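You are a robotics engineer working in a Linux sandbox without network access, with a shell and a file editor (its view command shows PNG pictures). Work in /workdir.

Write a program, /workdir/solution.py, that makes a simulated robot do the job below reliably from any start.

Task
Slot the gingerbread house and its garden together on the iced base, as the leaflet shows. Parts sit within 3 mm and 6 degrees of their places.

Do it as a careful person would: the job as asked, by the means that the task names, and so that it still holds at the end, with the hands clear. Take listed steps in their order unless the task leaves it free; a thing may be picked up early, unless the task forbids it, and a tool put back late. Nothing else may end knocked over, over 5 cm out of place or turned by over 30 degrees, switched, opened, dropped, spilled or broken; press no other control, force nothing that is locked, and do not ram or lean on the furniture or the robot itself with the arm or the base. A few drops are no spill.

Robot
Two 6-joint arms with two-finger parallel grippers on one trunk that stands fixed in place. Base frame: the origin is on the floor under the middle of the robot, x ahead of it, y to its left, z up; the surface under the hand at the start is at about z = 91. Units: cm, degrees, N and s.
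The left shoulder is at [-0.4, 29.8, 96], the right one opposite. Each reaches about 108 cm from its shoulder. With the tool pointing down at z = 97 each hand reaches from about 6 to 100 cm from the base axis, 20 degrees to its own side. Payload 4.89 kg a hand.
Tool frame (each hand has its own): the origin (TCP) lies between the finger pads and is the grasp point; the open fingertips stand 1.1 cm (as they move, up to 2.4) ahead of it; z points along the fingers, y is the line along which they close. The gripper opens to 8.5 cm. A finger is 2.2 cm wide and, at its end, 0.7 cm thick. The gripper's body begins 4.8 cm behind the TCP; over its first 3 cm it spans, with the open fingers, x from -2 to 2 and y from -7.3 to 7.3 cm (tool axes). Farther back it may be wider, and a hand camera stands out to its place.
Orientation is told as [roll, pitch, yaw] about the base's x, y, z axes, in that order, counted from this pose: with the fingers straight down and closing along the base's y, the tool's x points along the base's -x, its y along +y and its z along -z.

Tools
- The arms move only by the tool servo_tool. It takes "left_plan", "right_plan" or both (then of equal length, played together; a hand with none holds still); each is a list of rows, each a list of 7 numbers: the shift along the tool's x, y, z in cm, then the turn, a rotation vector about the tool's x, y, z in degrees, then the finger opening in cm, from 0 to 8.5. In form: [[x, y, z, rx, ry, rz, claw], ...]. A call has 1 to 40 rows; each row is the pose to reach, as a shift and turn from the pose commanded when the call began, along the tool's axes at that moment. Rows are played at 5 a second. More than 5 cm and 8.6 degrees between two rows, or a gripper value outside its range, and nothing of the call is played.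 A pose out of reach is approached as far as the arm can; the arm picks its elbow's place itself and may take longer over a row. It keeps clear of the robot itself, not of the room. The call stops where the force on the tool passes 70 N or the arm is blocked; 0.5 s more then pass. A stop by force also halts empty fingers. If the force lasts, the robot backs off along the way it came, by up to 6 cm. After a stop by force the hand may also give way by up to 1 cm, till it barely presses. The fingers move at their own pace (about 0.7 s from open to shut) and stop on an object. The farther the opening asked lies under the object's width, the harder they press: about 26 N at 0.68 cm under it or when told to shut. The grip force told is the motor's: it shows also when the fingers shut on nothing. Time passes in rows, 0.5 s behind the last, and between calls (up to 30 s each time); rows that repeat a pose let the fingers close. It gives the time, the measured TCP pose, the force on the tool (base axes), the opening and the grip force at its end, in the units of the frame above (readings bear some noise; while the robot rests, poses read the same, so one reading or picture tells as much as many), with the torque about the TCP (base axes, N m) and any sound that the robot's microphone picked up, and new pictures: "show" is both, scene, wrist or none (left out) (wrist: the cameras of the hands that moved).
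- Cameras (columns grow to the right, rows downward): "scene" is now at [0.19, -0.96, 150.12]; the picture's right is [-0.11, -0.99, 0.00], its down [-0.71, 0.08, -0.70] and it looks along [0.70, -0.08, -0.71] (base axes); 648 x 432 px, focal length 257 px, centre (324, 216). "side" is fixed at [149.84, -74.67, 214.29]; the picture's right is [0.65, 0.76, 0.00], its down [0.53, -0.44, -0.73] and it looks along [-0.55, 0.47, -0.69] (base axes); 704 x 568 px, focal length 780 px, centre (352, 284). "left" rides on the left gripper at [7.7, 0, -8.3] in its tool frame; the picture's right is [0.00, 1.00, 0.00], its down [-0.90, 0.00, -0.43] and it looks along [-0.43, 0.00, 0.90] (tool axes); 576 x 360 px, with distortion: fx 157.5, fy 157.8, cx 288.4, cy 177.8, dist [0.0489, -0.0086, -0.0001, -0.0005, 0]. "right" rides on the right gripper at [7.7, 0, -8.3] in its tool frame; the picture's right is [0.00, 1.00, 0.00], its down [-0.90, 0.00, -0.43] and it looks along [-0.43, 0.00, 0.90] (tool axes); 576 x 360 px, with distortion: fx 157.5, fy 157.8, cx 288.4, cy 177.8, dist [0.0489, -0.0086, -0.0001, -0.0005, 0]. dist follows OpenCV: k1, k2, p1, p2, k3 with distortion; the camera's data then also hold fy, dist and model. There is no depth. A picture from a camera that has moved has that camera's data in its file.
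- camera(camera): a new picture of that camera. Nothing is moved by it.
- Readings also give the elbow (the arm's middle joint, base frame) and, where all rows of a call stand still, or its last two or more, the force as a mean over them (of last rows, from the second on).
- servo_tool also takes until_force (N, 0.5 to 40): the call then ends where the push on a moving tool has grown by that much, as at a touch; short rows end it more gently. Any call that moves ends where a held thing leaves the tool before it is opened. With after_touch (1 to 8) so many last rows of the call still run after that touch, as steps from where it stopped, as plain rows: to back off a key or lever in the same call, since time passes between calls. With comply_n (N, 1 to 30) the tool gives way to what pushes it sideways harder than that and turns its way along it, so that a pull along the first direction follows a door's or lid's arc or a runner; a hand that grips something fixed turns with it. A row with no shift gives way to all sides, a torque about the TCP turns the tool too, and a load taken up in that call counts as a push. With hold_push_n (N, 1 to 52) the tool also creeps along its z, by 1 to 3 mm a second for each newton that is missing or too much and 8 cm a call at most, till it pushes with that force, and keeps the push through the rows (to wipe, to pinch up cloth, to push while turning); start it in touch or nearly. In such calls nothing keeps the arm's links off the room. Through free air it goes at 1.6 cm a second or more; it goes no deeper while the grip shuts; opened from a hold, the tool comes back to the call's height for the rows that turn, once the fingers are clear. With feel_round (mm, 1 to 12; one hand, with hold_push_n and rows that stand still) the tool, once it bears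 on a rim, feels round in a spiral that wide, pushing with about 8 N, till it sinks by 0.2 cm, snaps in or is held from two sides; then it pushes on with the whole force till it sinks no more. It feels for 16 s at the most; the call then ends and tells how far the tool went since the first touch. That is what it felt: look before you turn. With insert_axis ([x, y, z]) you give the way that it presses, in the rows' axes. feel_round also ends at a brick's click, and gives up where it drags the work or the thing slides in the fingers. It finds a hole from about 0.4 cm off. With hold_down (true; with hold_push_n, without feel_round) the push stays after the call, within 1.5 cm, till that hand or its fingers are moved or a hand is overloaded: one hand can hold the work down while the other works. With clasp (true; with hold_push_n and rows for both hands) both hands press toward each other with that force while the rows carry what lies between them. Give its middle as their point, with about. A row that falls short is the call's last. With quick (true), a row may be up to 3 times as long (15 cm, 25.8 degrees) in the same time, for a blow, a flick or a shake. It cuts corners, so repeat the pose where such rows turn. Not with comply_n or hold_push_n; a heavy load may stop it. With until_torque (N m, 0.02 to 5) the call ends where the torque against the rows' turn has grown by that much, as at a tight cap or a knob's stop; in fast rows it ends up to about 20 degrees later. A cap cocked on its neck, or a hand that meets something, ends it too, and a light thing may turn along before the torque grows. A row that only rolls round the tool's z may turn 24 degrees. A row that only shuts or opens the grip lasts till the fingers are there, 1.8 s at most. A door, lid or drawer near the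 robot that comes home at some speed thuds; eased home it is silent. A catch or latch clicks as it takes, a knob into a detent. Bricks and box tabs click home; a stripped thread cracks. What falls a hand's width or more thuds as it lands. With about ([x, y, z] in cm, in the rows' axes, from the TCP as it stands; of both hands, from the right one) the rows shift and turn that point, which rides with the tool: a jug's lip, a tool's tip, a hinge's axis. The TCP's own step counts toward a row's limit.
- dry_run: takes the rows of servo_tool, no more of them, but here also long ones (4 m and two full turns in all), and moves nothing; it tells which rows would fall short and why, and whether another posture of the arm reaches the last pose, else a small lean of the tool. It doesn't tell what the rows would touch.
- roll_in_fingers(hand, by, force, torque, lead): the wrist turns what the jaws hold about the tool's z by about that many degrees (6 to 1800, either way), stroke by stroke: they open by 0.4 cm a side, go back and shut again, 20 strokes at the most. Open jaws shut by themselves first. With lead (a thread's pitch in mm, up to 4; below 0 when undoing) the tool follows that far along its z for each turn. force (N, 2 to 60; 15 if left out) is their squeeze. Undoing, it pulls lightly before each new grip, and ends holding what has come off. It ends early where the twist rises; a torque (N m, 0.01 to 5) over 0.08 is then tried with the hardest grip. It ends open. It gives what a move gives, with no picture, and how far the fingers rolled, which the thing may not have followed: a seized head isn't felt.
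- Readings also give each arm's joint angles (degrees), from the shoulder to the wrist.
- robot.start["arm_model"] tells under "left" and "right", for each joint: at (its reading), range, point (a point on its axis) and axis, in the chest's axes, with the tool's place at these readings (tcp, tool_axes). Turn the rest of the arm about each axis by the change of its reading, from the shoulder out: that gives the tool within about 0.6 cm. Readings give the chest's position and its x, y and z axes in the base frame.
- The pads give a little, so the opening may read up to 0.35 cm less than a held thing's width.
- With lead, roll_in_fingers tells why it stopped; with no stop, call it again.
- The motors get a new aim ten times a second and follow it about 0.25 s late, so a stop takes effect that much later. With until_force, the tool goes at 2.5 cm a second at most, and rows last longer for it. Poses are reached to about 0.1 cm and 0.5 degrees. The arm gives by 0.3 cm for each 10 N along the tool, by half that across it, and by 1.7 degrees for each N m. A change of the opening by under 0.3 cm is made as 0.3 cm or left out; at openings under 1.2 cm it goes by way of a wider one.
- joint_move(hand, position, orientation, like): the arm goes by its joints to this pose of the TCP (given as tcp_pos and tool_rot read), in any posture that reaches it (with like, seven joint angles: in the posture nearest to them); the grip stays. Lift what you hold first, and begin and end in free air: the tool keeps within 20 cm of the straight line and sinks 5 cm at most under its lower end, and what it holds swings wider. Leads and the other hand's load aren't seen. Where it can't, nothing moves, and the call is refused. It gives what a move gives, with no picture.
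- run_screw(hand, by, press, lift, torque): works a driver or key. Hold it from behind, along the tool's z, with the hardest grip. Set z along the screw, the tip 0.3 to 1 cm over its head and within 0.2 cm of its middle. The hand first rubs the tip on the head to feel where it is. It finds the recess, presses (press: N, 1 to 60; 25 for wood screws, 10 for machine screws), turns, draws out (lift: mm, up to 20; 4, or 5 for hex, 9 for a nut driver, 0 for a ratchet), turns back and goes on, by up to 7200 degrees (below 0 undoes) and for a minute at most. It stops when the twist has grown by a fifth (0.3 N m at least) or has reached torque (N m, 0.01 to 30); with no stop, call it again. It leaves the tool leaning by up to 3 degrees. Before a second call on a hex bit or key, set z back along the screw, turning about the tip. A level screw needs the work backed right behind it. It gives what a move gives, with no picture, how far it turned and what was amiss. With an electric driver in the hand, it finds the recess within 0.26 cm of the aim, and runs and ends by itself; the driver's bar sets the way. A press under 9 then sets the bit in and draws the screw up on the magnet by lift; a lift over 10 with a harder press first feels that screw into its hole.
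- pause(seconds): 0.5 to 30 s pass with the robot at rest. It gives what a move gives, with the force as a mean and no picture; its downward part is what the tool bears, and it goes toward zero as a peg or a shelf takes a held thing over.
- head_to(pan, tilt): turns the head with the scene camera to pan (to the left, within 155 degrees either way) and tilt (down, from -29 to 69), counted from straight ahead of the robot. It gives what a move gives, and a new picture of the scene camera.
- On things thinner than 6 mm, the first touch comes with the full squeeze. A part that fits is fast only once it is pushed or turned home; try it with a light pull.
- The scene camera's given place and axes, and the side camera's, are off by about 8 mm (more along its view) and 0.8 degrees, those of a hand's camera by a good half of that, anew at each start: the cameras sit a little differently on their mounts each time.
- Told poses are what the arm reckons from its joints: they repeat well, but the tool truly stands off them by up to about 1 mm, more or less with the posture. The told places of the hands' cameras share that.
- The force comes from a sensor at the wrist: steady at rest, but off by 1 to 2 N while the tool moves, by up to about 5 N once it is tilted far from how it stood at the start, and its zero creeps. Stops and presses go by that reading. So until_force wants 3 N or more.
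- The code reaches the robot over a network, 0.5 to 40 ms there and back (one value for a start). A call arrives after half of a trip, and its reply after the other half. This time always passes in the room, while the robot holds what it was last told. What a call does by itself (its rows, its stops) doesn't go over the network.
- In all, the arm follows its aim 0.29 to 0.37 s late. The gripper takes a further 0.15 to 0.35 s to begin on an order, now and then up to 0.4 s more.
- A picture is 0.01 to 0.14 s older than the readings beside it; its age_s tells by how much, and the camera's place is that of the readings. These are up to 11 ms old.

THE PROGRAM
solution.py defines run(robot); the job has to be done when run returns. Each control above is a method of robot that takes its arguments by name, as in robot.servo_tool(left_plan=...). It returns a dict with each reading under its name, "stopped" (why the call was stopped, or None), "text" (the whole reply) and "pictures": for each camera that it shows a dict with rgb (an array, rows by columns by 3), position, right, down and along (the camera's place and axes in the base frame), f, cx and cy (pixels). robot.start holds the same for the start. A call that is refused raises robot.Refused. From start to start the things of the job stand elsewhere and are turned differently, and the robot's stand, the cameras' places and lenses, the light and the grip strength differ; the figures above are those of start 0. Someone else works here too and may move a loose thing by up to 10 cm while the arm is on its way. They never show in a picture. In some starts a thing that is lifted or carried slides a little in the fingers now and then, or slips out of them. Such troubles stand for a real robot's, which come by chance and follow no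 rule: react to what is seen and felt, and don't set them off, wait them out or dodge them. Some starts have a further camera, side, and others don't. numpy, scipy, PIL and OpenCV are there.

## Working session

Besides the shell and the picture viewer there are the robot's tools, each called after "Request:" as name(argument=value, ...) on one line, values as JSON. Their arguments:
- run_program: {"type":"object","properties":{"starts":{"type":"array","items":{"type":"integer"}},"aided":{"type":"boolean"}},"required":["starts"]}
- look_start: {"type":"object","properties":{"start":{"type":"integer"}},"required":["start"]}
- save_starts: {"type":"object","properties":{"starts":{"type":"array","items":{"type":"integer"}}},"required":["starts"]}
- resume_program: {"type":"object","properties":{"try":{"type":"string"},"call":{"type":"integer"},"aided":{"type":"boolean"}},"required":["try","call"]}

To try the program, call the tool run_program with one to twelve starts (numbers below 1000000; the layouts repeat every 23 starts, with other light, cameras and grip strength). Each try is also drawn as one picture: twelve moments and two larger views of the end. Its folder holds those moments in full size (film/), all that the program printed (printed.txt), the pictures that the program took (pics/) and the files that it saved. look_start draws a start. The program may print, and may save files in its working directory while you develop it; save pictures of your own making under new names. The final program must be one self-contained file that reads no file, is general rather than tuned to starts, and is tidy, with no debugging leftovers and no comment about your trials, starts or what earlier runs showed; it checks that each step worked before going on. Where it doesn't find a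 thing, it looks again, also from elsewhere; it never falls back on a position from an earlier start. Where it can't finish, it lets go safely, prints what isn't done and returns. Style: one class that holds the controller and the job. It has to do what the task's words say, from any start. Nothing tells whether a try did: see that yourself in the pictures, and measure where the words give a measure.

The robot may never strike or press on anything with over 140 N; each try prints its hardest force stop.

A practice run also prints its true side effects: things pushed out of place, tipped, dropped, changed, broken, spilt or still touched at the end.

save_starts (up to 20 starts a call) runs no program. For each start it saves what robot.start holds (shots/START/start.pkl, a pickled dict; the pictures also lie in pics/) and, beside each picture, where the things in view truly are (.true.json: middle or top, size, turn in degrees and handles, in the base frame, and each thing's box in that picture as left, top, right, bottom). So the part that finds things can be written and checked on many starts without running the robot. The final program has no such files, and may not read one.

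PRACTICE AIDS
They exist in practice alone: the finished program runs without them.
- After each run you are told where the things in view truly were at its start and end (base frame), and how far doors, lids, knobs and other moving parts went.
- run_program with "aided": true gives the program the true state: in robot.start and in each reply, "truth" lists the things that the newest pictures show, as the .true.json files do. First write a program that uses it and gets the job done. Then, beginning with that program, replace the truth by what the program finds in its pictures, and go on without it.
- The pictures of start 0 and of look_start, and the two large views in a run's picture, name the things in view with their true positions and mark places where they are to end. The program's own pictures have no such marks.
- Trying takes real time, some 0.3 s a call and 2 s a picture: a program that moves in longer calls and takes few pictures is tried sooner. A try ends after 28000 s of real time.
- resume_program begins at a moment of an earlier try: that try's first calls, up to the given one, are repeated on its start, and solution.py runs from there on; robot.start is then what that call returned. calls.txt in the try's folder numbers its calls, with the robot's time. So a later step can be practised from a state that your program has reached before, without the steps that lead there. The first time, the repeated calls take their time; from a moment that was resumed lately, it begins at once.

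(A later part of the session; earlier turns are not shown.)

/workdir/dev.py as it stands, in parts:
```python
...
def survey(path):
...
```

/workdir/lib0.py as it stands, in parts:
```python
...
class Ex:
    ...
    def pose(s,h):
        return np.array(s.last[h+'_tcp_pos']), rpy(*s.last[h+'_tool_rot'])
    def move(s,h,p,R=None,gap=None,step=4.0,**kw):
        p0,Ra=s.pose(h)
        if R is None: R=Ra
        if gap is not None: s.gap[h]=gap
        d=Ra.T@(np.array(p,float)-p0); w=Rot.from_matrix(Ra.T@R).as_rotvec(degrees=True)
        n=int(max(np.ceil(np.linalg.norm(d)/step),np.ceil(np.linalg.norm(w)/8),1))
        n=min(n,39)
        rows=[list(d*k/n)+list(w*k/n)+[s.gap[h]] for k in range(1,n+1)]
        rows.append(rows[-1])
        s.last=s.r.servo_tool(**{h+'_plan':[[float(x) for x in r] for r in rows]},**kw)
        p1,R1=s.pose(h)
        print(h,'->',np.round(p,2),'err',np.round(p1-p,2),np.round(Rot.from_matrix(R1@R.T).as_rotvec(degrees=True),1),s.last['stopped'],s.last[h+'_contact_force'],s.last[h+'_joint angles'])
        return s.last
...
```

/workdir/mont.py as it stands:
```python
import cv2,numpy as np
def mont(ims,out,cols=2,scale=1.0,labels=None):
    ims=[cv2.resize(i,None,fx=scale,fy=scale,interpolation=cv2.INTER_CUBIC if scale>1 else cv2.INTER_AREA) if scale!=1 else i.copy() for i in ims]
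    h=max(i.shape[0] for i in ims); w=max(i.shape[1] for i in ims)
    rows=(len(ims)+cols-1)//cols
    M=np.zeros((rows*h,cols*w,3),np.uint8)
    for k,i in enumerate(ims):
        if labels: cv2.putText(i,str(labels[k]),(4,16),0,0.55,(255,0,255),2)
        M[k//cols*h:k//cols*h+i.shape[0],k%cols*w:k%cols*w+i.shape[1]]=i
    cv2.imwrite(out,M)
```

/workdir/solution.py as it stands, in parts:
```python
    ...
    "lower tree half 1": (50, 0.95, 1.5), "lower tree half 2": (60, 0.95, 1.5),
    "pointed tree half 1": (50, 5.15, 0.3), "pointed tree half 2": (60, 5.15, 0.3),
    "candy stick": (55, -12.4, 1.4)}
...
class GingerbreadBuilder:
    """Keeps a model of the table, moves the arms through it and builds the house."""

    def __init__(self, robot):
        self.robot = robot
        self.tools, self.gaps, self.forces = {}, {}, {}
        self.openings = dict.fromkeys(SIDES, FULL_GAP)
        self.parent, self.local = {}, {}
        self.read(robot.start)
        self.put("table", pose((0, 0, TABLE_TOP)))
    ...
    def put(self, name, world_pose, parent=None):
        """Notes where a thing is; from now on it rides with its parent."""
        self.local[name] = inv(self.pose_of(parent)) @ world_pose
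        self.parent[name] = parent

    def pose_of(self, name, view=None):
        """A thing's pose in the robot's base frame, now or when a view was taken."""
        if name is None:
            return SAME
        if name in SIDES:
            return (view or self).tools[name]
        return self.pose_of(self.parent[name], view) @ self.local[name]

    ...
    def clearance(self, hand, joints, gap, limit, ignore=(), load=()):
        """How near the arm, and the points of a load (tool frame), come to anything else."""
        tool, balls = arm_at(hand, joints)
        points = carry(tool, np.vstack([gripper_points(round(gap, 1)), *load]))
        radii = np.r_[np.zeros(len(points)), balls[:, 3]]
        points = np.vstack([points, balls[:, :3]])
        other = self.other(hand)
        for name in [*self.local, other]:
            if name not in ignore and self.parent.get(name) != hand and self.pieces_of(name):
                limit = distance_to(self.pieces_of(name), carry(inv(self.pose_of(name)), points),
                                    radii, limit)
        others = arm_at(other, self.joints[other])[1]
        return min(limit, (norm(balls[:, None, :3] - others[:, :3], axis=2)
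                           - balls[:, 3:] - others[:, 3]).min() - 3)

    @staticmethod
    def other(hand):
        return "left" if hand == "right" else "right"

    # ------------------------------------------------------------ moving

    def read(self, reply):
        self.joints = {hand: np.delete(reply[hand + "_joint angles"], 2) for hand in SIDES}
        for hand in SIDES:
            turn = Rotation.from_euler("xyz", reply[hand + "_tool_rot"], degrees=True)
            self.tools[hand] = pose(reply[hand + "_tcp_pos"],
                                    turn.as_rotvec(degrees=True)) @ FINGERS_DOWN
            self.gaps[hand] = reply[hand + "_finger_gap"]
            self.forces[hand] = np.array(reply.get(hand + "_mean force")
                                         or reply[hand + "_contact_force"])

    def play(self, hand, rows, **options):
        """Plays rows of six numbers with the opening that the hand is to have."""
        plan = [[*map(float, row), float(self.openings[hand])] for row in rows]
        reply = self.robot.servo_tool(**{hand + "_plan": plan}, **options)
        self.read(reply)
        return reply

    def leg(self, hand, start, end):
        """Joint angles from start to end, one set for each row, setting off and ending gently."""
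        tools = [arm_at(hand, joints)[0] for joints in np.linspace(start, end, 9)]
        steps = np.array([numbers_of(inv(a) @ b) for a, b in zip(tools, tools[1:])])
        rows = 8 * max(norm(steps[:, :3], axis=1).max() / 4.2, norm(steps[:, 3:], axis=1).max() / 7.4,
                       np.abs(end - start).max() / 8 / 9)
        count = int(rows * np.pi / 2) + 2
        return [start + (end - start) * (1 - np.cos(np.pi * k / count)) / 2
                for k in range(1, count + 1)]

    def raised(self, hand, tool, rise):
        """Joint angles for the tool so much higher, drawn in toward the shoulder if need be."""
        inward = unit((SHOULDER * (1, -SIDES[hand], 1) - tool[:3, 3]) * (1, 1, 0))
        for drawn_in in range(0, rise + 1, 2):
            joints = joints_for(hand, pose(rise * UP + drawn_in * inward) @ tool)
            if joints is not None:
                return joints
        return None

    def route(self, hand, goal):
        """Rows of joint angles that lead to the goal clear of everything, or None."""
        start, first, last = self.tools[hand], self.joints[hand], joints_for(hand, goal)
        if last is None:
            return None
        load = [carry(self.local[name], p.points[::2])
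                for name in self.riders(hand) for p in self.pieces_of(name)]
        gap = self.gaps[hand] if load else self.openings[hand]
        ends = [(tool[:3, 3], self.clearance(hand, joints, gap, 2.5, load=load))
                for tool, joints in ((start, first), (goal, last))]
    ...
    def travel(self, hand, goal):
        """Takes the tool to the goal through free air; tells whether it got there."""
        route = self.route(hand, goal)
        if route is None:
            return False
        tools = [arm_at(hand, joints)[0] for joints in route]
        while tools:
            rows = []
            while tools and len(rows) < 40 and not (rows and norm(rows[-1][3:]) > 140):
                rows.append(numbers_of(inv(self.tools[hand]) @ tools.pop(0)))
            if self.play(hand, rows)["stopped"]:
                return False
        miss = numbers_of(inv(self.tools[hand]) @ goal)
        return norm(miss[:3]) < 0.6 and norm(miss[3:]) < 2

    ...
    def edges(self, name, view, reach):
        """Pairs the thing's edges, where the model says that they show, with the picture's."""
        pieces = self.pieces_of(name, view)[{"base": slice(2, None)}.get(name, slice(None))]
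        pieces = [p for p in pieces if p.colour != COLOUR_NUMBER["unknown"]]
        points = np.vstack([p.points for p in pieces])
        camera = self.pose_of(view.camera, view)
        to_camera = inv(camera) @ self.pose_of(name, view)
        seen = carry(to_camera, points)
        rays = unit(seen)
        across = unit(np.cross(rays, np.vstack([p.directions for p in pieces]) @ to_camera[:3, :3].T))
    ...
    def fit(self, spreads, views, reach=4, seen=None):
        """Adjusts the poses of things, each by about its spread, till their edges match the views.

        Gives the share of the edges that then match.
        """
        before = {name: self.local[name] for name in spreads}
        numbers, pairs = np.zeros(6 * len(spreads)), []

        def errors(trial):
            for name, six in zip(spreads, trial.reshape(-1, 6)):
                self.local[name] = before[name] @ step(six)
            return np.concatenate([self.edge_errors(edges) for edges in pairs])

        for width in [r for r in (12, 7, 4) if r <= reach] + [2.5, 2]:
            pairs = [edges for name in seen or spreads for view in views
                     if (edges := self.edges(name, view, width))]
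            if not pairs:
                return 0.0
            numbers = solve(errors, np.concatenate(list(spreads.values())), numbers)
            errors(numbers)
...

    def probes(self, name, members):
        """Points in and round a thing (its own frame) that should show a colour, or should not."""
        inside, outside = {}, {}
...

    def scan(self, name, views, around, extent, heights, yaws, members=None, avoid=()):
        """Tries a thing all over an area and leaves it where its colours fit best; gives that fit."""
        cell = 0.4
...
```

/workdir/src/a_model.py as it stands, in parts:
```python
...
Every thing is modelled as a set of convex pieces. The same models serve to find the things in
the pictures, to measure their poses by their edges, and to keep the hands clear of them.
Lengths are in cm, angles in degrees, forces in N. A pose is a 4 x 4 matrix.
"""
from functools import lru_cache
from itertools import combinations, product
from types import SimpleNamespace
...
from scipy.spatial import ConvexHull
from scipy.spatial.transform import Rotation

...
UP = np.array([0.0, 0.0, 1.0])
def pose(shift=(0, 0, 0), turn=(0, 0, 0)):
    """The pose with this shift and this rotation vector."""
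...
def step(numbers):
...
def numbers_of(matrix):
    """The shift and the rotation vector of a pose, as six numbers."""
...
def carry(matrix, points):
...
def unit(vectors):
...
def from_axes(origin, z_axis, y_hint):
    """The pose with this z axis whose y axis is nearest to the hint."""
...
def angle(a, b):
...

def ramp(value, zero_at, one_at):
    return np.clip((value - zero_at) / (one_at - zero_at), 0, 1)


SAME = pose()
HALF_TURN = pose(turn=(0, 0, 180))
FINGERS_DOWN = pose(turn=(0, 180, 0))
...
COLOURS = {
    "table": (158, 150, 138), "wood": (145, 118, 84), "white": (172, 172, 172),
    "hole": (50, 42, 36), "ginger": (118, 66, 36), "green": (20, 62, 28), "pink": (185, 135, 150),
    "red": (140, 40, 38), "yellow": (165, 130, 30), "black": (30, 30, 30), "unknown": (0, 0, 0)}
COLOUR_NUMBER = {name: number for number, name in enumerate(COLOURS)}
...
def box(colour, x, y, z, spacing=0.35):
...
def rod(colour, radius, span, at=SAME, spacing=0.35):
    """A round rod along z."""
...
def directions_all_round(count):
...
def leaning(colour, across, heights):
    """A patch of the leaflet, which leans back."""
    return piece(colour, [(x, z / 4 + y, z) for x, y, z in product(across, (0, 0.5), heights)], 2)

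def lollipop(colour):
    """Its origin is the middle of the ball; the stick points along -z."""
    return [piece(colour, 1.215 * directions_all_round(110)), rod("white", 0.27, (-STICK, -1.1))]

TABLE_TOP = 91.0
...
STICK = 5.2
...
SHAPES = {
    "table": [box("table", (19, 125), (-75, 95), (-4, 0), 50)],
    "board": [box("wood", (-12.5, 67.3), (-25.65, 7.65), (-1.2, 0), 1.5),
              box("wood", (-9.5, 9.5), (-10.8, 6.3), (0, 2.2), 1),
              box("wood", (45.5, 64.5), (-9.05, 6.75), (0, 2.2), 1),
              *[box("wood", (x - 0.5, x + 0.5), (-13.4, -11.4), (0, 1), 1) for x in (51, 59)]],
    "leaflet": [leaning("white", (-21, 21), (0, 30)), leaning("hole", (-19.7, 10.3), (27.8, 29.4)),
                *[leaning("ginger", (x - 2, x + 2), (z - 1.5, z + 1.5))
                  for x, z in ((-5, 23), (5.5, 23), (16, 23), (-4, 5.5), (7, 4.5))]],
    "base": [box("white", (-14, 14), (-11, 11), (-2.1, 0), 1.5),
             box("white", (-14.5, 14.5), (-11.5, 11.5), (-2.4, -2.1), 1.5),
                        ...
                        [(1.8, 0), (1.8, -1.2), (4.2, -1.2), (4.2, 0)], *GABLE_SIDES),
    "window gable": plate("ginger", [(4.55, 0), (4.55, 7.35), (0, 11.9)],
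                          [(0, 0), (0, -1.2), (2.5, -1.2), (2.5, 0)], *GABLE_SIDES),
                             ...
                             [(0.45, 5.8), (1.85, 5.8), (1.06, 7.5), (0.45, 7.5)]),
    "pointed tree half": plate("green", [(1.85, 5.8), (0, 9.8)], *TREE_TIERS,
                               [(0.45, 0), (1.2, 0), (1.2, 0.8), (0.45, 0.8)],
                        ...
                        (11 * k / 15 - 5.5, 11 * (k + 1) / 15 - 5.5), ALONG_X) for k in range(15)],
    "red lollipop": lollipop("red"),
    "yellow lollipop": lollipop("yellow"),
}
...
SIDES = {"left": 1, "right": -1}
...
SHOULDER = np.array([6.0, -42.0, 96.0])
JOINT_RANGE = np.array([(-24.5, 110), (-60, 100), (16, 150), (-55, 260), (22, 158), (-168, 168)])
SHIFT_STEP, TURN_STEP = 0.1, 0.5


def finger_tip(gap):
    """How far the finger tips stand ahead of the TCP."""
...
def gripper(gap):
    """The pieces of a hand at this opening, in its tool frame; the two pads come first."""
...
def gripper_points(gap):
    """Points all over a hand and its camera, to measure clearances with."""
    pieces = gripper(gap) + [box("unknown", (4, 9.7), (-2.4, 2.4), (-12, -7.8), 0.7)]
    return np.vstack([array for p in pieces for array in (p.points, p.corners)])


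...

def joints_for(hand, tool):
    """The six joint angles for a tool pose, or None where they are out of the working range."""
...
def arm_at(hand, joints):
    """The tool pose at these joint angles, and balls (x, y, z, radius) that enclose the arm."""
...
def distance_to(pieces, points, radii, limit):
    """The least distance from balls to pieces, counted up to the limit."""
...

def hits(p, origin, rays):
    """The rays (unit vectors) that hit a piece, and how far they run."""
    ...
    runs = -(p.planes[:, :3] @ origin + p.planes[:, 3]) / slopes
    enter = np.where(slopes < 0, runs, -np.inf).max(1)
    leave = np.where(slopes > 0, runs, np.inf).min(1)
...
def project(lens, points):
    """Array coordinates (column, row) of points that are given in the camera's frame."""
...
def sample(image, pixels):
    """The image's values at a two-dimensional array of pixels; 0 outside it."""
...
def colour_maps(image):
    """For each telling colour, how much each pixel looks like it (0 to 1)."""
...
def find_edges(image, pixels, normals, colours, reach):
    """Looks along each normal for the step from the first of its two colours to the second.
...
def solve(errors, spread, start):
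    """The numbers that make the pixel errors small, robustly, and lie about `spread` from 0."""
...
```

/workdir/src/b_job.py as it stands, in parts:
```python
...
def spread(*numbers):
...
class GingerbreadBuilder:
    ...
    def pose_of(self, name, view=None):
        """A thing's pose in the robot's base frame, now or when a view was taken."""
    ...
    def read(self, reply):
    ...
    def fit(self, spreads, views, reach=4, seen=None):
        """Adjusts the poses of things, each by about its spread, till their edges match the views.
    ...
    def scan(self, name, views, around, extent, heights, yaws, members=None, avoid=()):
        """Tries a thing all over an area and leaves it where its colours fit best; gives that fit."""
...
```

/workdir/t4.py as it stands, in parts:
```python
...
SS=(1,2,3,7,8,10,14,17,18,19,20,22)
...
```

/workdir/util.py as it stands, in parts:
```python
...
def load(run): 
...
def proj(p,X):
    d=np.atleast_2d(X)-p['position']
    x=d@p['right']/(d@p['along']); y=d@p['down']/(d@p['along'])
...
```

View /workdir/pics/a.png

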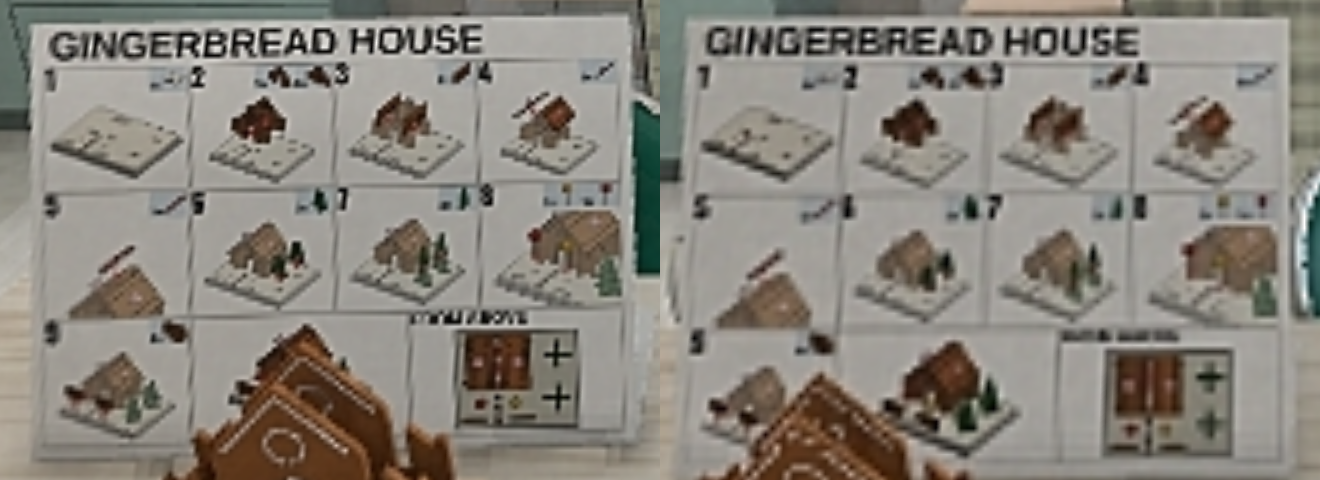

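```bash
cd /workdir && python3 - <<'EOF'
s=open('src/a_model.py').read()
a=s.index('    "leaflet": [leaning'); b=s.index('    "base": [box')
s=s[:a]+'''    "leaflet": [leaning("white", (-21, 21), (0, 26.7)), leaning("hole", (-19.7, 10.6), (24.5, 26.1)),
                *[leaning("ginger", (x - 1.6, x + 1.6), (z - 1.2, z + 1.2))
                  for x, z in ((-5.2, 20.8), (5.2, 20.8), (15.4, 20.8), (-2.4, 5.6), (11.2, 5.6))]],
'''+s[b:]
s=s.replace("[(x, z / 4 + y, z) for x, y, z in product(across, (0, 0.5), heights)], 2)","[(x, 0.47 * z + y, z) for x, y, z in product(across, (0, 0.5), heights)], 2)")
open('src/a_model.py','w').write(s)
EOF
cat > t6.py <<'EOF'
from t4 import *
C=pickle.load(open('cal010.pkl','rb'))
F={1:95,2:96,3:91.5,7:88,8:85,10:84.6,14:82.5,17:95,18:91,19:86,20:91,22:81.5}
for s in SS:
    b,V=survey(f'010_start{s}'); b.local,b.parent=C[s]
    v=V[0][1]; t=time.time()
    sc=b.scan('leaflet',[v],(90,34),(16,30),[91],np.arange(-100,-79,2)); p=numbers_of(b.pose_of('leaflet'))[[0,1,5]]
    b.fit({'scene camera':spread(1,1,1,1,1,1)},[v],7,seen=['base','door gable','wall 1','lower tree half 1','lower tree half 2','candy stick'])
    sc2=b.scan('leaflet',[v],(90,34),(16,30),[91],np.arange(-100,-79,2))
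    print(s,F[s],'%.2f'%sc,p,'%.2f'%sc2,numbers_of(b.pose_of('leaflet'))[[0,1,5]])
EOF
python3 t6.py
```

```text
1 95 0.49 [ 97.6  38.  -96. ] 0.48 [ 95.6  37.2 -96. ]
2 96 0.48 [  94.    23.2 -100. ] 0.49 [ 95.6  23.6 -96. ]
3 91.5 0.52 [ 91.6  40.4 -96. ] 0.52 [  91.6   38.8 -100. ]
7 88 0.42 [ 85.2  17.6 -90. ] 0.44 [  89.2   18.4 -100. ]
8 85 0.50 [ 85.6  43.6 -96. ] 0.52 [ 85.6  45.2 -92. ]
10 84.6 0.51 [ 86.  36. -96.] 0.53 [ 85.6  36.  -96. ]
14 82.5 0.50 [ 82.   16.8 -96. ] 0.52 [ 82.8  16.4 -96. ]
17 95 0.42 [ 98.  44. -96.] 0.43 [ 95.6  41.6 -96. ]
18 91 0.42 [ 90.   31.2 -96. ] 0.43 [ 90.4  32.  -96. ]
19 86 0.30 [ 74.   25.2 -90. ] 0.25 [ 74.   26.8 -96. ]
20 91 0.44 [ 91.2  40.8 -96. ] 0.44 [ 90.   42.4 -96. ]
22 81.5 0.46 [ 76.4  33.6 -90. ] 0.47 [ 81.2  35.6 -98. ]
```

```bash
cd /workdir && df -h . | tail -1 && python3 - <<'EOF'
s=open('src/a_model.py').read()
s=s.replace('''"red": (140, 40, 38), "yellow": (165, 130, 30), "black": (30, 30, 30), "unknown": (0, 0, 0)}''','''"red": (140, 40, 38), "yellow": (165, 130, 30), "stick": (172, 172, 172),
    "black": (30, 30, 30), "unknown": (0, 0, 0)}''')
s=s.replace('rod("white", 0.27, (-STICK, -1.1))','rod("stick", 0.27, (-STICK, -1.1), spacing=0.2)')
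s=s.replace('''    """Points all over a hand and its camera, to measure clearances with."""
    pieces = gripper(gap) + [box("unknown", (4, 9.7), (-2.4, 2.4), (-12, -7.8), 0.7)]
    return np.vstack([array for p in pieces for array in (p.points, p.corners)])
''','''    """Points all over a hand and its camera, each with the room that it is to keep."""
    pieces = gripper(gap) + [box("unknown", (4, 9.7), (-2.4, 2.4), (-12, -7.8), 0.7)]
    points = np.vstack([array for p in pieces for array in (p.points, p.corners)])
    return np.c_[points, np.clip(0.08 * (finger_tip(gap) - 2 - points[:, 2]), 0, 1)]
''')
s=s.replace("SHIFT_STEP, TURN_STEP = 0.1, 0.5","STEPS = np.array([0.1, 0.1, 0.1, 0.5, 0.5, 0.5])  # the arm moves by whole steps of this size")
s=s.replace('''def ramp(''','''def turn_onto(a, b):
    """The least turn that takes one direction onto another."""
    return pose(turn=unit(np.cross(a, b)) * angle(a, b))


def ramp(''')
s=s.replace('''def joints_for(hand, tool):''','''def shoulder_of(hand):
    return SHOULDER * (1, -SIDES[hand], 1)


def joints_for(hand, tool):''')
s=s.replace('''def finger_tip(gap):''','''def other(hand):
    return "left" if hand == "right" else "right"


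def finger_tip(gap):''')
open('src/a_model.py','w').write(s)
EOF
cat > src/b_job.py <<'EOF'


# ---------------------------------------------------------------- the job

# Where each part stands in its rack, in the frame of the board that carries both racks.
RACKED = {
    "wall 1": (0, -9, 0.3), "wall 2": (0, -4.5, 0.3),
    "door gable": (0, 0, 1.5), "window gable": (0, 4.5, 1.5),
    "fence 1": (50, -3.25, 1.5), "fence 2": (60, -3.25, 1.5),
    "lower tree half 1": (50, 0.95, 1.5), "lower tree half 2": (60, 0.95, 1.5),
    "pointed tree half 1": (50, 5.15, 0.3), "pointed tree half 2": (60, 5.15, 0.3),
    "candy stick": (55, -12.4, 1.4)}
LOOSE = ("roof 1", "roof 2", "red lollipop", "yellow lollipop")

# The leaflet's steps in their order: where each part ends, in the frame of the base.
CROSSWISE = (0, 0, 90)
HOLE_DEPTH = 1.2
PLACES = {
    "window gable": pose((-4.5, 8.5, 0)), "door gable": pose((-4.5, -0.5, 0)),
    "wall 1": pose((-9.5, 4, 0), CROSSWISE), "wall 2": pose((0.5, 4, 0), CROSSWISE),
    "roof 1": pose((-8.22, 4, 8.75), (0, -45, 0)),
    "roof 2": pose((-0.78, 4, 8.75), (0, 45, 0)) @ HALF_TURN,
    "candy stick": pose((-4.5, 4, 12.75), CROSSWISE),
    "lower tree half 1": pose((9.5, 5.5, 0)), "lower tree half 2": pose((9.5, -4.5, 0)),
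    "pointed tree half 1": pose((9.5, 5.5, 0), CROSSWISE),
    "pointed tree half 2": pose((9.5, -4.5, 0), CROSSWISE),
    "red lollipop": pose((-8.5, -5.5, STICK - HOLE_DEPTH)),
    "yellow lollipop": pose((-0.5, -5.5, STICK - HOLE_DEPTH)),
    "fence 1": pose((-10.1, -9.2, 0)), "fence 2": pose((1.1, -9.2, 0))}

# pinch: the height at which the fingers take the part, foot: that of its lowest end,
# entry: how far over its place it first may touch, width: what the fingers read when they hold it.
Handling = namedtuple("Handling", "pinch foot entry width opening")
HANDLING = {
    "window gable": Handling(9.3, -1.2, 1.2, 0.7, 2.0),
    "door gable": Handling(9.3, -1.2, 1.2, 0.7, 2.0),
    "wall": Handling(4.7, 0, 7.4, 0.7, 2.0),
    "roof": Handling(1.6, 0, 0.9, 1.93, 3.6),
    "candy stick": Handling(0.68, 0, 0.6, 1.15, 2.4),
    "lower tree half": Handling(6.5, -1.2, 1.2, 0.7, 2.0),
    "pointed tree half": Handling(8.72, 0, 7.5, 0.7, 1.8),
    "red lollipop": Handling(0, -STICK, HOLE_DEPTH, 2.3, 3.6),
    "yellow lollipop": Handling(0, -STICK, HOLE_DEPTH, 2.3, 3.6),
    "fence": Handling(2.0, -1.2, 1.2, 0.7, 1.8)}

TABLE_MIDDLE, TABLE_REACH = (62, 3), (36, 62)
SKY = directions_all_round(160)[88:]
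FULL_GAP = 8.5
APPROACH = 4.5


def kind_of(name):
    return name.rstrip(" 12")


def spread(shift, turn):
    """How far a pose may be off: along its axes, and about them."""
    return np.r_[np.broadcast_to(shift, 3), np.broadcast_to(turn, 3)].astype(float)


def slanted(azimuth, elevation, distance):
    return carry(pose(turn=(0, 0, azimuth)) @ pose(turn=(0, -elevation, 0)), (distance, 0, 0))


def strain(joints):
    """A cost for postures near the arm's limits."""
    if joints is None:
        return np.inf
    return (max(35 - joints[2], 0) / 8 + max(-15 - joints[0], 0) / 10
            + ((joints[4] - 90) / 50) ** 2 + (joints[5] / 150) ** 6)


class GingerbreadBuilder:
    """Keeps a model of the table, moves the arms through it and builds the house."""

    def __init__(self, robot):
        self.robot = robot
        self.tools, self.gaps, self.forces = {}, {}, {}
        self.openings = dict.fromkeys(SIDES, FULL_GAP)
        self.parent, self.local, self.tints = {}, {}, {}
        self.read(robot.start)
        self.put("table", pose((0, 0, TABLE_TOP)))
        for hand in SIDES:
            self.put(hand + " camera", self.told_pose(robot.start["pictures"][hand]), hand)

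    # ------------------------------------------------------------ the model of the table

    def put(self, name, world_pose, parent=None):
        """Notes where a thing is; from now on it rides with its parent."""
        self.local[name] = inv(self.pose_of(parent)) @ world_pose
        self.parent[name] = parent

    def forget(self, name):
        self.local.pop(name, None)
        self.parent.pop(name, None)

    def pose_of(self, name, view=None):
        """A thing's pose in the robot's base frame, now or when a view was taken."""
        if name is None:
            return SAME
        if name in SIDES:
            return (view or self).tools[name]
        return self.pose_of(self.parent[name], view) @ self.local[name]

    def middle_of(self, name):
        corners = np.vstack([p.corners for p in self.pieces_of(name)])
        return carry(self.pose_of(name), (corners.min(0) + corners.max(0)) / 2)

    def pieces_of(self, name, view=None):
        if name in SIDES:
            return gripper(round((view or self).gaps[name], 1))
        return SHAPES.get(kind_of(name), [])

    def riders(self, name):
        return [n for n, parent in self.parent.items() if parent == name and self.pieces_of(n)]

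    def clearance(self, hand, joints, gap, limit, ignore=(), load=()):
        """How near the arm, and the points of a load (tool frame), come to anything else."""
        tool, arm = arm_at(hand, joints)
        balls = np.vstack([gripper_points(round(gap, 1)), *[np.c_[p, np.zeros(len(p))] for p in load]])
        balls = np.vstack([np.c_[carry(tool, balls[:, :3]), balls[:, 3]], arm])
        for name in [*self.local, other(hand)]:
            if name not in ignore and self.parent.get(name) != hand and self.pieces_of(name):
                limit = distance_to(self.pieces_of(name), carry(inv(self.pose_of(name)), balls[:, :3]),
                                    balls[:, 3], limit)
        others = arm_at(other(hand), self.joints[other(hand)])[1]
        return min(limit, (cdist(balls[:, :3], others[:, :3]) - balls[:, 3:] - others[:, 3]).min() - 2)

    # ------------------------------------------------------------ moving

    def read(self, reply):
        self.joints = {hand: np.delete(reply[hand + "_joint angles"], 2) for hand in SIDES}
        for hand in SIDES:
            turn = Rotation.from_euler("xyz", reply[hand + "_tool_rot"], degrees=True)
            self.tools[hand] = pose(reply[hand + "_tcp_pos"],
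                                    turn.as_rotvec(degrees=True)) @ FINGERS_DOWN
            self.gaps[hand] = reply[hand + "_finger_gap"]
            self.forces[hand] = np.array(reply.get(hand + "_mean force")
                                         or reply[hand + "_contact_force"])

    def play(self, hand, rows, **options):
        """Plays rows of six numbers with the opening that the hand is to have."""
        plan = [[*map(float, row), float(self.openings[hand])] for row in rows]
        reply = self.robot.servo_tool(**{hand + "_plan": plan}, **options)
        self.read(reply)
        return reply

    def set_fingers(self, hand, opening):
        if opening != self.openings[hand]:
            self.openings[hand] = opening
            self.play(hand, np.zeros((6, 6)))

    def glide(self, hand, goal, pace=0.4, touch=None):
        """Moves the tool straight to the goal, so far a row; tells whether nothing stopped it."""
        for _ in range(6):
            move = numbers_of(inv(self.tools[hand]) @ goal)
            count = int(max(norm(move[:3]) / pace, norm(move[3:]) / 3)) + 1
            rows = [np.round(move * k / count / STEPS) * STEPS for k in range(1, min(count, 38) + 1)]
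            if self.play(hand, rows + rows[-1:] * 2, **({"until_force": touch} if touch else {}))["stopped"]:
                return False
            if count <= 38:
                return True
        return False

    def shift(self, hand, by, pace=0.4, touch=None):
        return self.glide(hand, pose(by) @ self.tools[hand], pace, touch)

    @staticmethod
    def leg(hand, start, end):
        """Joint angles from start to end, one set for each row, setting off and ending gently."""
        tools = [arm_at(hand, joints)[0] for joints in np.linspace(start, end, 9)]
        steps = np.array([numbers_of(inv(a) @ b) for a, b in zip(tools, tools[1:])])
        rows = 8 * max(norm(steps[:, :3], axis=1).max() / 4.2, norm(steps[:, 3:], axis=1).max() / 7.4,
                       np.abs(end - start).max() / 8 / 9)
        count = int(rows * np.pi / 2) + 2
        return [start + (end - start) * (1 - np.cos(np.pi * k / count)) / 2
                for k in range(1, count + 1)]

    @staticmethod
    def raised(hand, tool, rise):
        """Joint angles for the tool so much higher, drawn in toward the shoulder if need be."""
        inward = unit((shoulder_of(hand) - tool[:3, 3]) * (1, 1, 0))
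        for drawn_in in range(0, rise + 1, 2):
            joints = joints_for(hand, pose(rise * UP + drawn_in * inward) @ tool)
            if joints is not None:
                return joints
        return None

    def route(self, hand, goal):
        """Rows of joint angles that lead to the goal clear of everything, or None."""
        start, first, last = self.tools[hand], self.joints[hand], joints_for(hand, goal)
        if last is None:
            return None
        load = [carry(self.local[name], p.points[::2])
                for name in self.riders(hand) for p in self.pieces_of(name)]
        gap = self.gaps[hand] if load else self.openings[hand]
        ends = [(tool[:3, 3], self.clearance(hand, joints, gap, 2.5, load=load))
                for tool, joints in ((start, first), (goal, last))]

        @lru_cache(maxsize=None)
        def is_free(a, b):
            length = norm(arm_at(hand, a)[0][:3, 3] - arm_at(hand, b)[0][:3, 3])
            count = int(max(length / 2, np.abs(np.subtract(a, b)).max() / 8)) + 2
            for joints in np.linspace(a, b, count + 1)[1:]:
                tcp = arm_at(hand, joints)[0][:3, 3]
                need = min(2.5, *(room - 0.1 + 0.12 * norm(tcp - at) for at, room in ends))
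                if self.clearance(hand, joints, gap, need, load=load) < need:
                    return False
            return True

        for up, down in sorted(product((0, 4, 8, 13, 19, 26), repeat=2), key=sum):
            stops = [first, self.raised(hand, start, up) if up else first,
                     self.raised(hand, goal, down), last]
            if any(joints is None for joints in stops):
                continue
            legs = [(a, b) for a, b in zip(stops, stops[1:]) if np.abs(a - b).max() > 0.01]
            if all(is_free(tuple(a), tuple(b)) for a, b in legs):
                return [joints for a, b in legs for joints in self.leg(hand, a, b)] + [last]
        return None

    def travel(self, hand, goal):
        """Takes the tool to the goal through free air; tells whether it got there."""
        route = self.route(hand, goal)
        if route is None:
            return False
        tools = [arm_at(hand, joints)[0] for joints in route]
        while tools:
            rows = []
            while tools and len(rows) < 40 and not (rows and norm(rows[-1][3:]) > 140):
                rows.append(numbers_of(inv(self.tools[hand]) @ tools.pop(0)))
            if self.play(hand, rows)["stopped"]:
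                return False
        miss = numbers_of(inv(self.tools[hand]) @ goal)
        return norm(miss[:3]) < 0.6 and norm(miss[3:]) < 2

    def park(self, hand):
        rest = arm_at(hand, (-21, -22, 84, 62, 90, 0))[0]
        return norm(self.tools[hand][:3, 3] - rest[:3, 3]) < 1 or self.travel(hand, rest)

    # ------------------------------------------------------------ taking pictures

    @staticmethod
    def told_pose(picture):
        return from_axes(picture["position"], picture["along"], picture["down"])

    def view_from(self, camera, picture):
        image = picture["rgb"].astype(np.float32)
        return SimpleNamespace(camera=camera + " camera", lens=picture, image=image,
                               rows=180 if camera in SIDES else len(image),
                               tools=dict(self.tools), gaps=dict(self.gaps))

    def snap(self, hand):
        reply = self.play(hand, np.zeros((2, 6)), show="wrist")
        return self.view_from(hand, reply["pictures"][hand])

    def overview(self, pan=0, tilt=42):
        for hand in SIDES:
            self.park(hand)
        reply = self.robot.head_to(pan=pan, tilt=tilt)
        self.read(reply)
        self.put("scene camera", self.told_pose(reply["pictures"]["scene"]))
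        return self.view_from("scene", reply["pictures"]["scene"])

    def look(self, hand, point, offsets, roll=None, clear_to=4):
        """A list of one view of the point from about one of the offsets; empty if there is no way.

        The line of sight has to be free up to `clear_to` from the point.
        """
        wish = np.r_[self.joints[hand][:5], self.joints[hand][5] if roll is None else roll]
        mount = pose(-self.local[hand + " camera"][:3, 3])
        choices = []
        for offset in offsets:
            ways = np.array([unit(offset), *[way for way in SKY if angle(way, offset) < 55]])
            free = self.cast(point + norm(offset) * ways, -ways, hand=hand)[0] > norm(offset) - clear_to
            for way, farther, turn in product(ways[free], (1, 1.3, 1.7), range(0, 360, 45)):
                tool = (from_axes(point + way * norm(offset) * farther, -way, (0.1, 1, 0))
                        @ pose(turn=(0, 0, turn)) @ mount)
                joints = joints_for(hand, tool)
                if joints is not None:
                    choices.append((angle(way, offset) / 14 + 5 * farther + strain(joints) / 2
                                    + norm(joints - wish) / 90, joints, tool))
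        tries = 0
        for _, joints, tool in sorted(choices, key=lambda choice: choice[0])[:300]:
            if tries < 8 and self.clearance(hand, joints, self.openings[hand], 3) >= 3:
                if self.travel(hand, tool):
                    return [self.snap(hand)]
                tries += 1
        return []

    def look_round(self, point, azimuths, distance=20, elevation=50):
        """Views of the point from several sides, taken by the nearer hand."""
        hand = "left" if point[1] > 0 else "right"
        self.park(other(hand))
        return [view for azimuth in azimuths for view in
                self.look(hand, point, [slanted(azimuth, elevation, distance)], clear_to=7)]

    # ------------------------------------------------------------ measuring by edges

    def cast(self, origins, rays, view=None, hand=None):
        """How far rays run in the model without that hand, and the colours that they meet."""
        runs, colours = np.full(len(rays), np.inf), np.zeros(len(rays), int)
        for name in [*self.local, *(side for side in SIDES if side != hand)]:
            into = inv(self.pose_of(name, view))
            starts, turned = np.broadcast_to(carry(into, origins), rays.shape), rays @ into[:3, :3].T
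            for p in self.pieces_of(name, view):
                which, run = hits(p, starts, turned)
                nearer = run < runs[which]
                runs[which[nearer]], colours[which[nearer]] = run[nearer], p.colour
        return runs, colours

    def edges(self, name, view, reach):
        """Pairs the thing's edges, where the model says that they show, with the picture's."""
        pieces = self.pieces_of(name, view)[2 if name == "base" else 0:]
        pieces = [p for p in pieces if p.colour != COLOUR_NUMBER["unknown"]]
        points = np.vstack([p.points for p in pieces])
        camera = self.pose_of(view.camera, view)
        to_camera = inv(camera) @ self.pose_of(name, view)
        seen = carry(to_camera, points)
        rays = unit(seen)
        across = unit(np.cross(rays, np.vstack([p.directions for p in pieces]) @ to_camera[:3, :3].T))
        pixels = project(view.lens, seen)
        keep = np.flatnonzero((rays[:, 2] > 0.42) & np.all(pixels > reach + 3, axis=1)
                              & np.all(pixels < np.array(view.image.shape[1::-1]) - reach - 4, axis=1))

        def either_side(width):
            turned = np.vstack([unit(rays[keep] + sign * width * across[keep]) for sign in (-1, 1)])
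            runs, colours = self.cast(camera[:3, 3], turned @ camera[:3, :3].T, view)
            return runs.reshape(2, -1).min(0), colours.reshape(2, -1).T

        runs, colours = either_side(1e-4)
        shows = ((np.abs(runs - norm(seen[keep], axis=1)) < 0.15) & (colours[:, 0] != colours[:, 1])
                 & np.all(colours != COLOUR_NUMBER["unknown"], axis=1))
        keep, colours = keep[shows], colours[shows]
        single = np.unique((pixels[keep] / 1.5).round(), axis=0, return_index=True)[1]
        keep, colours = keep[single], colours[single]
        lone = np.all(either_side(1.6 / view.lens["f"])[1] == colours, axis=1)
        keep, colours = keep[lone], colours[lone]
        if not len(keep):
            return None
        along = project(view.lens, seen[keep] + 0.01 * np.cross(across[keep], rays[keep])) - pixels[keep]
        normals = unit(along[:, ::-1] * (1, -1))
        aside = project(view.lens, seen[keep] + 0.01 * across[keep]) - pixels[keep]
        normals *= np.sign((normals * aside).sum(1))[:, None]
        offsets, found = find_edges(view.image, pixels[keep], normals, colours, reach)
        return SimpleNamespace(name=name, view=view, points=points[keep][found], count=len(keep),
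                               normals=normals[found],
                               pixels=(pixels[keep] + offsets[:, None] * normals)[found])

    def edge_errors(self, edges):
        view = edges.view
        to_camera = inv(self.pose_of(view.camera, view)) @ self.pose_of(edges.name, view)
        return ((project(view.lens, carry(to_camera, edges.points)) - edges.pixels)
                * edges.normals).sum(1)

    def pair_edges(self, names, views, reach):
        return [edges for name in names for view in views if (edges := self.edges(name, view, reach))]

    def match(self, names, views):
        """The share of the things' edges that show where the model has them."""
        pairs = self.pair_edges(names, views, 2)
        return (sum((np.abs(self.edge_errors(edges)) < 0.8).sum() for edges in pairs)
                / max(sum(edges.count for edges in pairs), 15))

    def fit(self, spreads, views, reach=4, seen=None):
        """Adjusts the poses of things, each by about its spread, till their edges match the views.

        What rides with a hand is adjusted along the tool's axes, all else along its own.
        """
        before = {name: self.local[name] for name in spreads}
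        numbers = np.zeros(6 * len(spreads))

        def errors(trial):
            for name, six in zip(spreads, trial.reshape(-1, 6)):
                in_hand = self.parent[name] in SIDES
                self.local[name] = step(six) @ before[name] if in_hand else before[name] @ step(six)
            return np.concatenate([self.edge_errors(edges) for edges in pairs])

        for width in [r for r in (12, 7, 4) if r <= reach] + [2.5, 2]:
            pairs = self.pair_edges(seen or spreads, views, width)
            if pairs:
                numbers = solve(errors, np.concatenate(list(spreads.values())), numbers)
                errors(numbers)

    # ------------------------------------------------------------ finding by colours

    def note_tint(self, view):
        """Takes a camera's colour cast from the base, which is white."""
        to_camera = inv(self.pose_of(view.camera, view)) @ self.pose_of("base")
        points = np.array(list(product(range(-12, 13, 2), range(-8, 9, 2), [0])))
        white = np.median(sample(view.image, project(view.lens, carry(to_camera, points))[None])[0], axis=0)
        self.tints[view.camera] = (white + 1) / (white.mean() + 1)

    def probes(self, name, members):
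        """Points in and round a thing (its own frame) that should show a colour, or should not."""
        inside, outside = {}, {}
        for member in members:
            at = inv(self.pose_of(name)) @ self.pose_of(member)
            for p in self.pieces_of(member):
                colour, spokes = list(COLOURS)[p.colour], p.points - p.centre
                if colour not in ("wood", "white", "stick") or member in ("base", "leaflet"):
                    inside.setdefault(colour, []).append(carry(at, p.centre + 0.7 * spokes))
                    if member == name and colour != "white" and name != "leaflet":
                        outside.setdefault(colour, []).append(p.points + 0.8 * unit(spokes * (1, 1, 0)))
        probes = []
        for groups, weight in ((inside, 1), (outside, -0.7)):
            for colour, points in groups.items():
                points = np.vstack(points)
                points = points[np.random.default_rng(0).permutation(len(points))[:60]]
                probes.append((colour, points, weight / len(points) / len(inside)))
        return probes

    def unexplained(self, view, members):
        """A mask of the pixels that show neither the hand nor a part other than these."""
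        mask = np.zeros(view.image.shape[:2], np.float32)
        mask[:view.rows] = 1
        for name in set(PLACES).intersection(self.local).difference(members):
            to_camera = inv(self.pose_of(view.camera, view)) @ self.pose_of(name, view)
            for p in self.pieces_of(name):
                seen = carry(to_camera, p.corners)
                if unit(seen)[:, 2].min() > 0.3:
                    outline = cv2.convexHull(project(view.lens, seen).round().astype(np.int32))
                    cv2.fillConvexPoly(mask, outline, 0)
        return cv2.erode(mask, np.ones((3, 3)))

    def scan(self, name, views, around, extent, heights, yaws):
        """Tries a thing all over an area and leaves it where its colours fit best; gives that fit."""
        cell = 0.4
        self.put(name, SAME)
        members = self.riders(name) + ([] if name == "board" else [name])
        probes = self.probes(name, members)
        border = int(max(norm(points[:, :2], axis=1).max() for _, points, _ in probes) / cell) + 2
        counts = (np.broadcast_to(extent, 2) / cell).astype(int)
        grid = np.stack(np.meshgrid(*[centre + cell * np.arange(-n - border, n + border + 1)
                                      for centre, n in zip(around, counts)], indexing="ij"), -1)
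        rows, columns = 2 * counts + 1
        places = grid[border:-border, border:-border].reshape(-1, 2)
        sights = [(view, colour_maps(view.image / self.tints.get(view.camera, 1)),
                   self.unexplained(view, members)) for view in views]

        @lru_cache(maxsize=None)
        def layer(colour, z):
            total, weight = np.zeros(grid.shape[:2], np.float32), 0.15 * np.sqrt(len(views))
            for view, maps, mask in sights:
                seen = carry(inv(self.pose_of(view.camera, view)),
                             np.dstack([grid, np.full(grid.shape[:2], z)]))
                pixels = project(view.lens, seen)
                shows = (unit(seen)[..., 2] > 0.42) * sample(mask, pixels)
                total, weight = total + shows * sample(maps[colour], pixels), weight + shows
            return total / (weight + 1e-6)

        best = (-np.inf,)
        for height, yaw in product(heights, yaws):
            score = np.zeros((rows, columns), np.float32)
            for colour, points, weight in probes:
                for x, y, z in carry(pose((0, 0, height), (0, 0, yaw)), points):
                    i, j = border + round(x / cell), border + round(y / cell)
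                    score += weight * layer(colour, round(z * 2) / 2)[i:i + rows, j:j + columns]
            if score.max() > best[0]:
                best = score.max(), pose((*places[score.argmax()], height), (0, 0, yaw))
        self.put(name, best[1])
        return best[0]

    def find_stick(self, name, views, within=180):
        """Turns a lollipop about its ball till its stick lies on a pale line in all views."""
        ways = directions_all_round(4000)
        tips = carry(self.pose_of(name), -STICK * ways)
        ways = ways[(ways[:, 2] >= np.cos(np.radians(within))) & (tips[:, 2] > TABLE_TOP - 0.4)]
        score = np.zeros(len(ways))
        for view in views:
            to_camera = inv(self.pose_of(view.camera, view)) @ self.pose_of(name, view)
            seen = carry(to_camera, -ways[:, None] * np.linspace(1.6, STICK - 0.2, 9)[:, None])
            aside = 0.5 * unit(np.cross(seen, ways[:, None] @ to_camera[:3, :3].T))
            blue = np.log(cv2.GaussianBlur(view.image[..., 2], (0, 0), 0.7) + 6)
            left, middle, right = (sample(blue, project(view.lens, seen + k * aside)) for k in (-1, 0, 1))
            score += np.clip(middle - np.maximum(left, right), -0.1, 0.25).mean(1)
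        self.local[name] = self.local[name] @ turn_onto(UP, ways[score.argmax()])
        return score.max() / max(len(views), 1)
EOF
python3 - <<'EOF'
s=open('/workdir/src/a_model.py').read()
a=s.index('def hits(p, origin, rays):'); b=s.index('    enter = np.where(slopes < 0')
s=s[:a]+'''def hits(p, origins, rays):
    """The rays (unit vectors) that hit a piece, and how far they run."""
    to_centre = p.centre - origins
    along = np.maximum(np.einsum("ij,ij->i", rays, to_centre), 0)
    near = np.flatnonzero(np.einsum("ij,ij->i", to_centre, to_centre) - along ** 2 < p.radius ** 2)
    if not len(near):
        return near, np.zeros(0)
    slopes = rays[near] @ p.planes[:, :3].T + 1e-12
    runs = -(origins[near] @ p.planes[:, :3].T + p.planes[:, 3]) / slopes
'''+s[b:]
s=s.replace("from functools import lru_cache\nfrom itertools import combinations, product","from collections import namedtuple\nfrom functools import lru_cache\nfrom itertools import product")
s=s.replace("from scipy.spatial.transform","from scipy.spatial.distance import cdist\nfrom scipy.spatial.transform")
open('/workdir/src/a_model.py','w').write(s)
EOF
python3 -c "
from dev import *
print(arm_at('right',(-21,-22,84,62,90,0))[0])"
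```

```text
/dev/vda        252G  2.0G   80G   3% /
[[ -0.93   0.36  -0.    37.59]
 [  0.36   0.93   0.   -39.77]
 [  0.     0.    -1.   129.6 ]
 [  0.     0.     0.     1.  ]]
```

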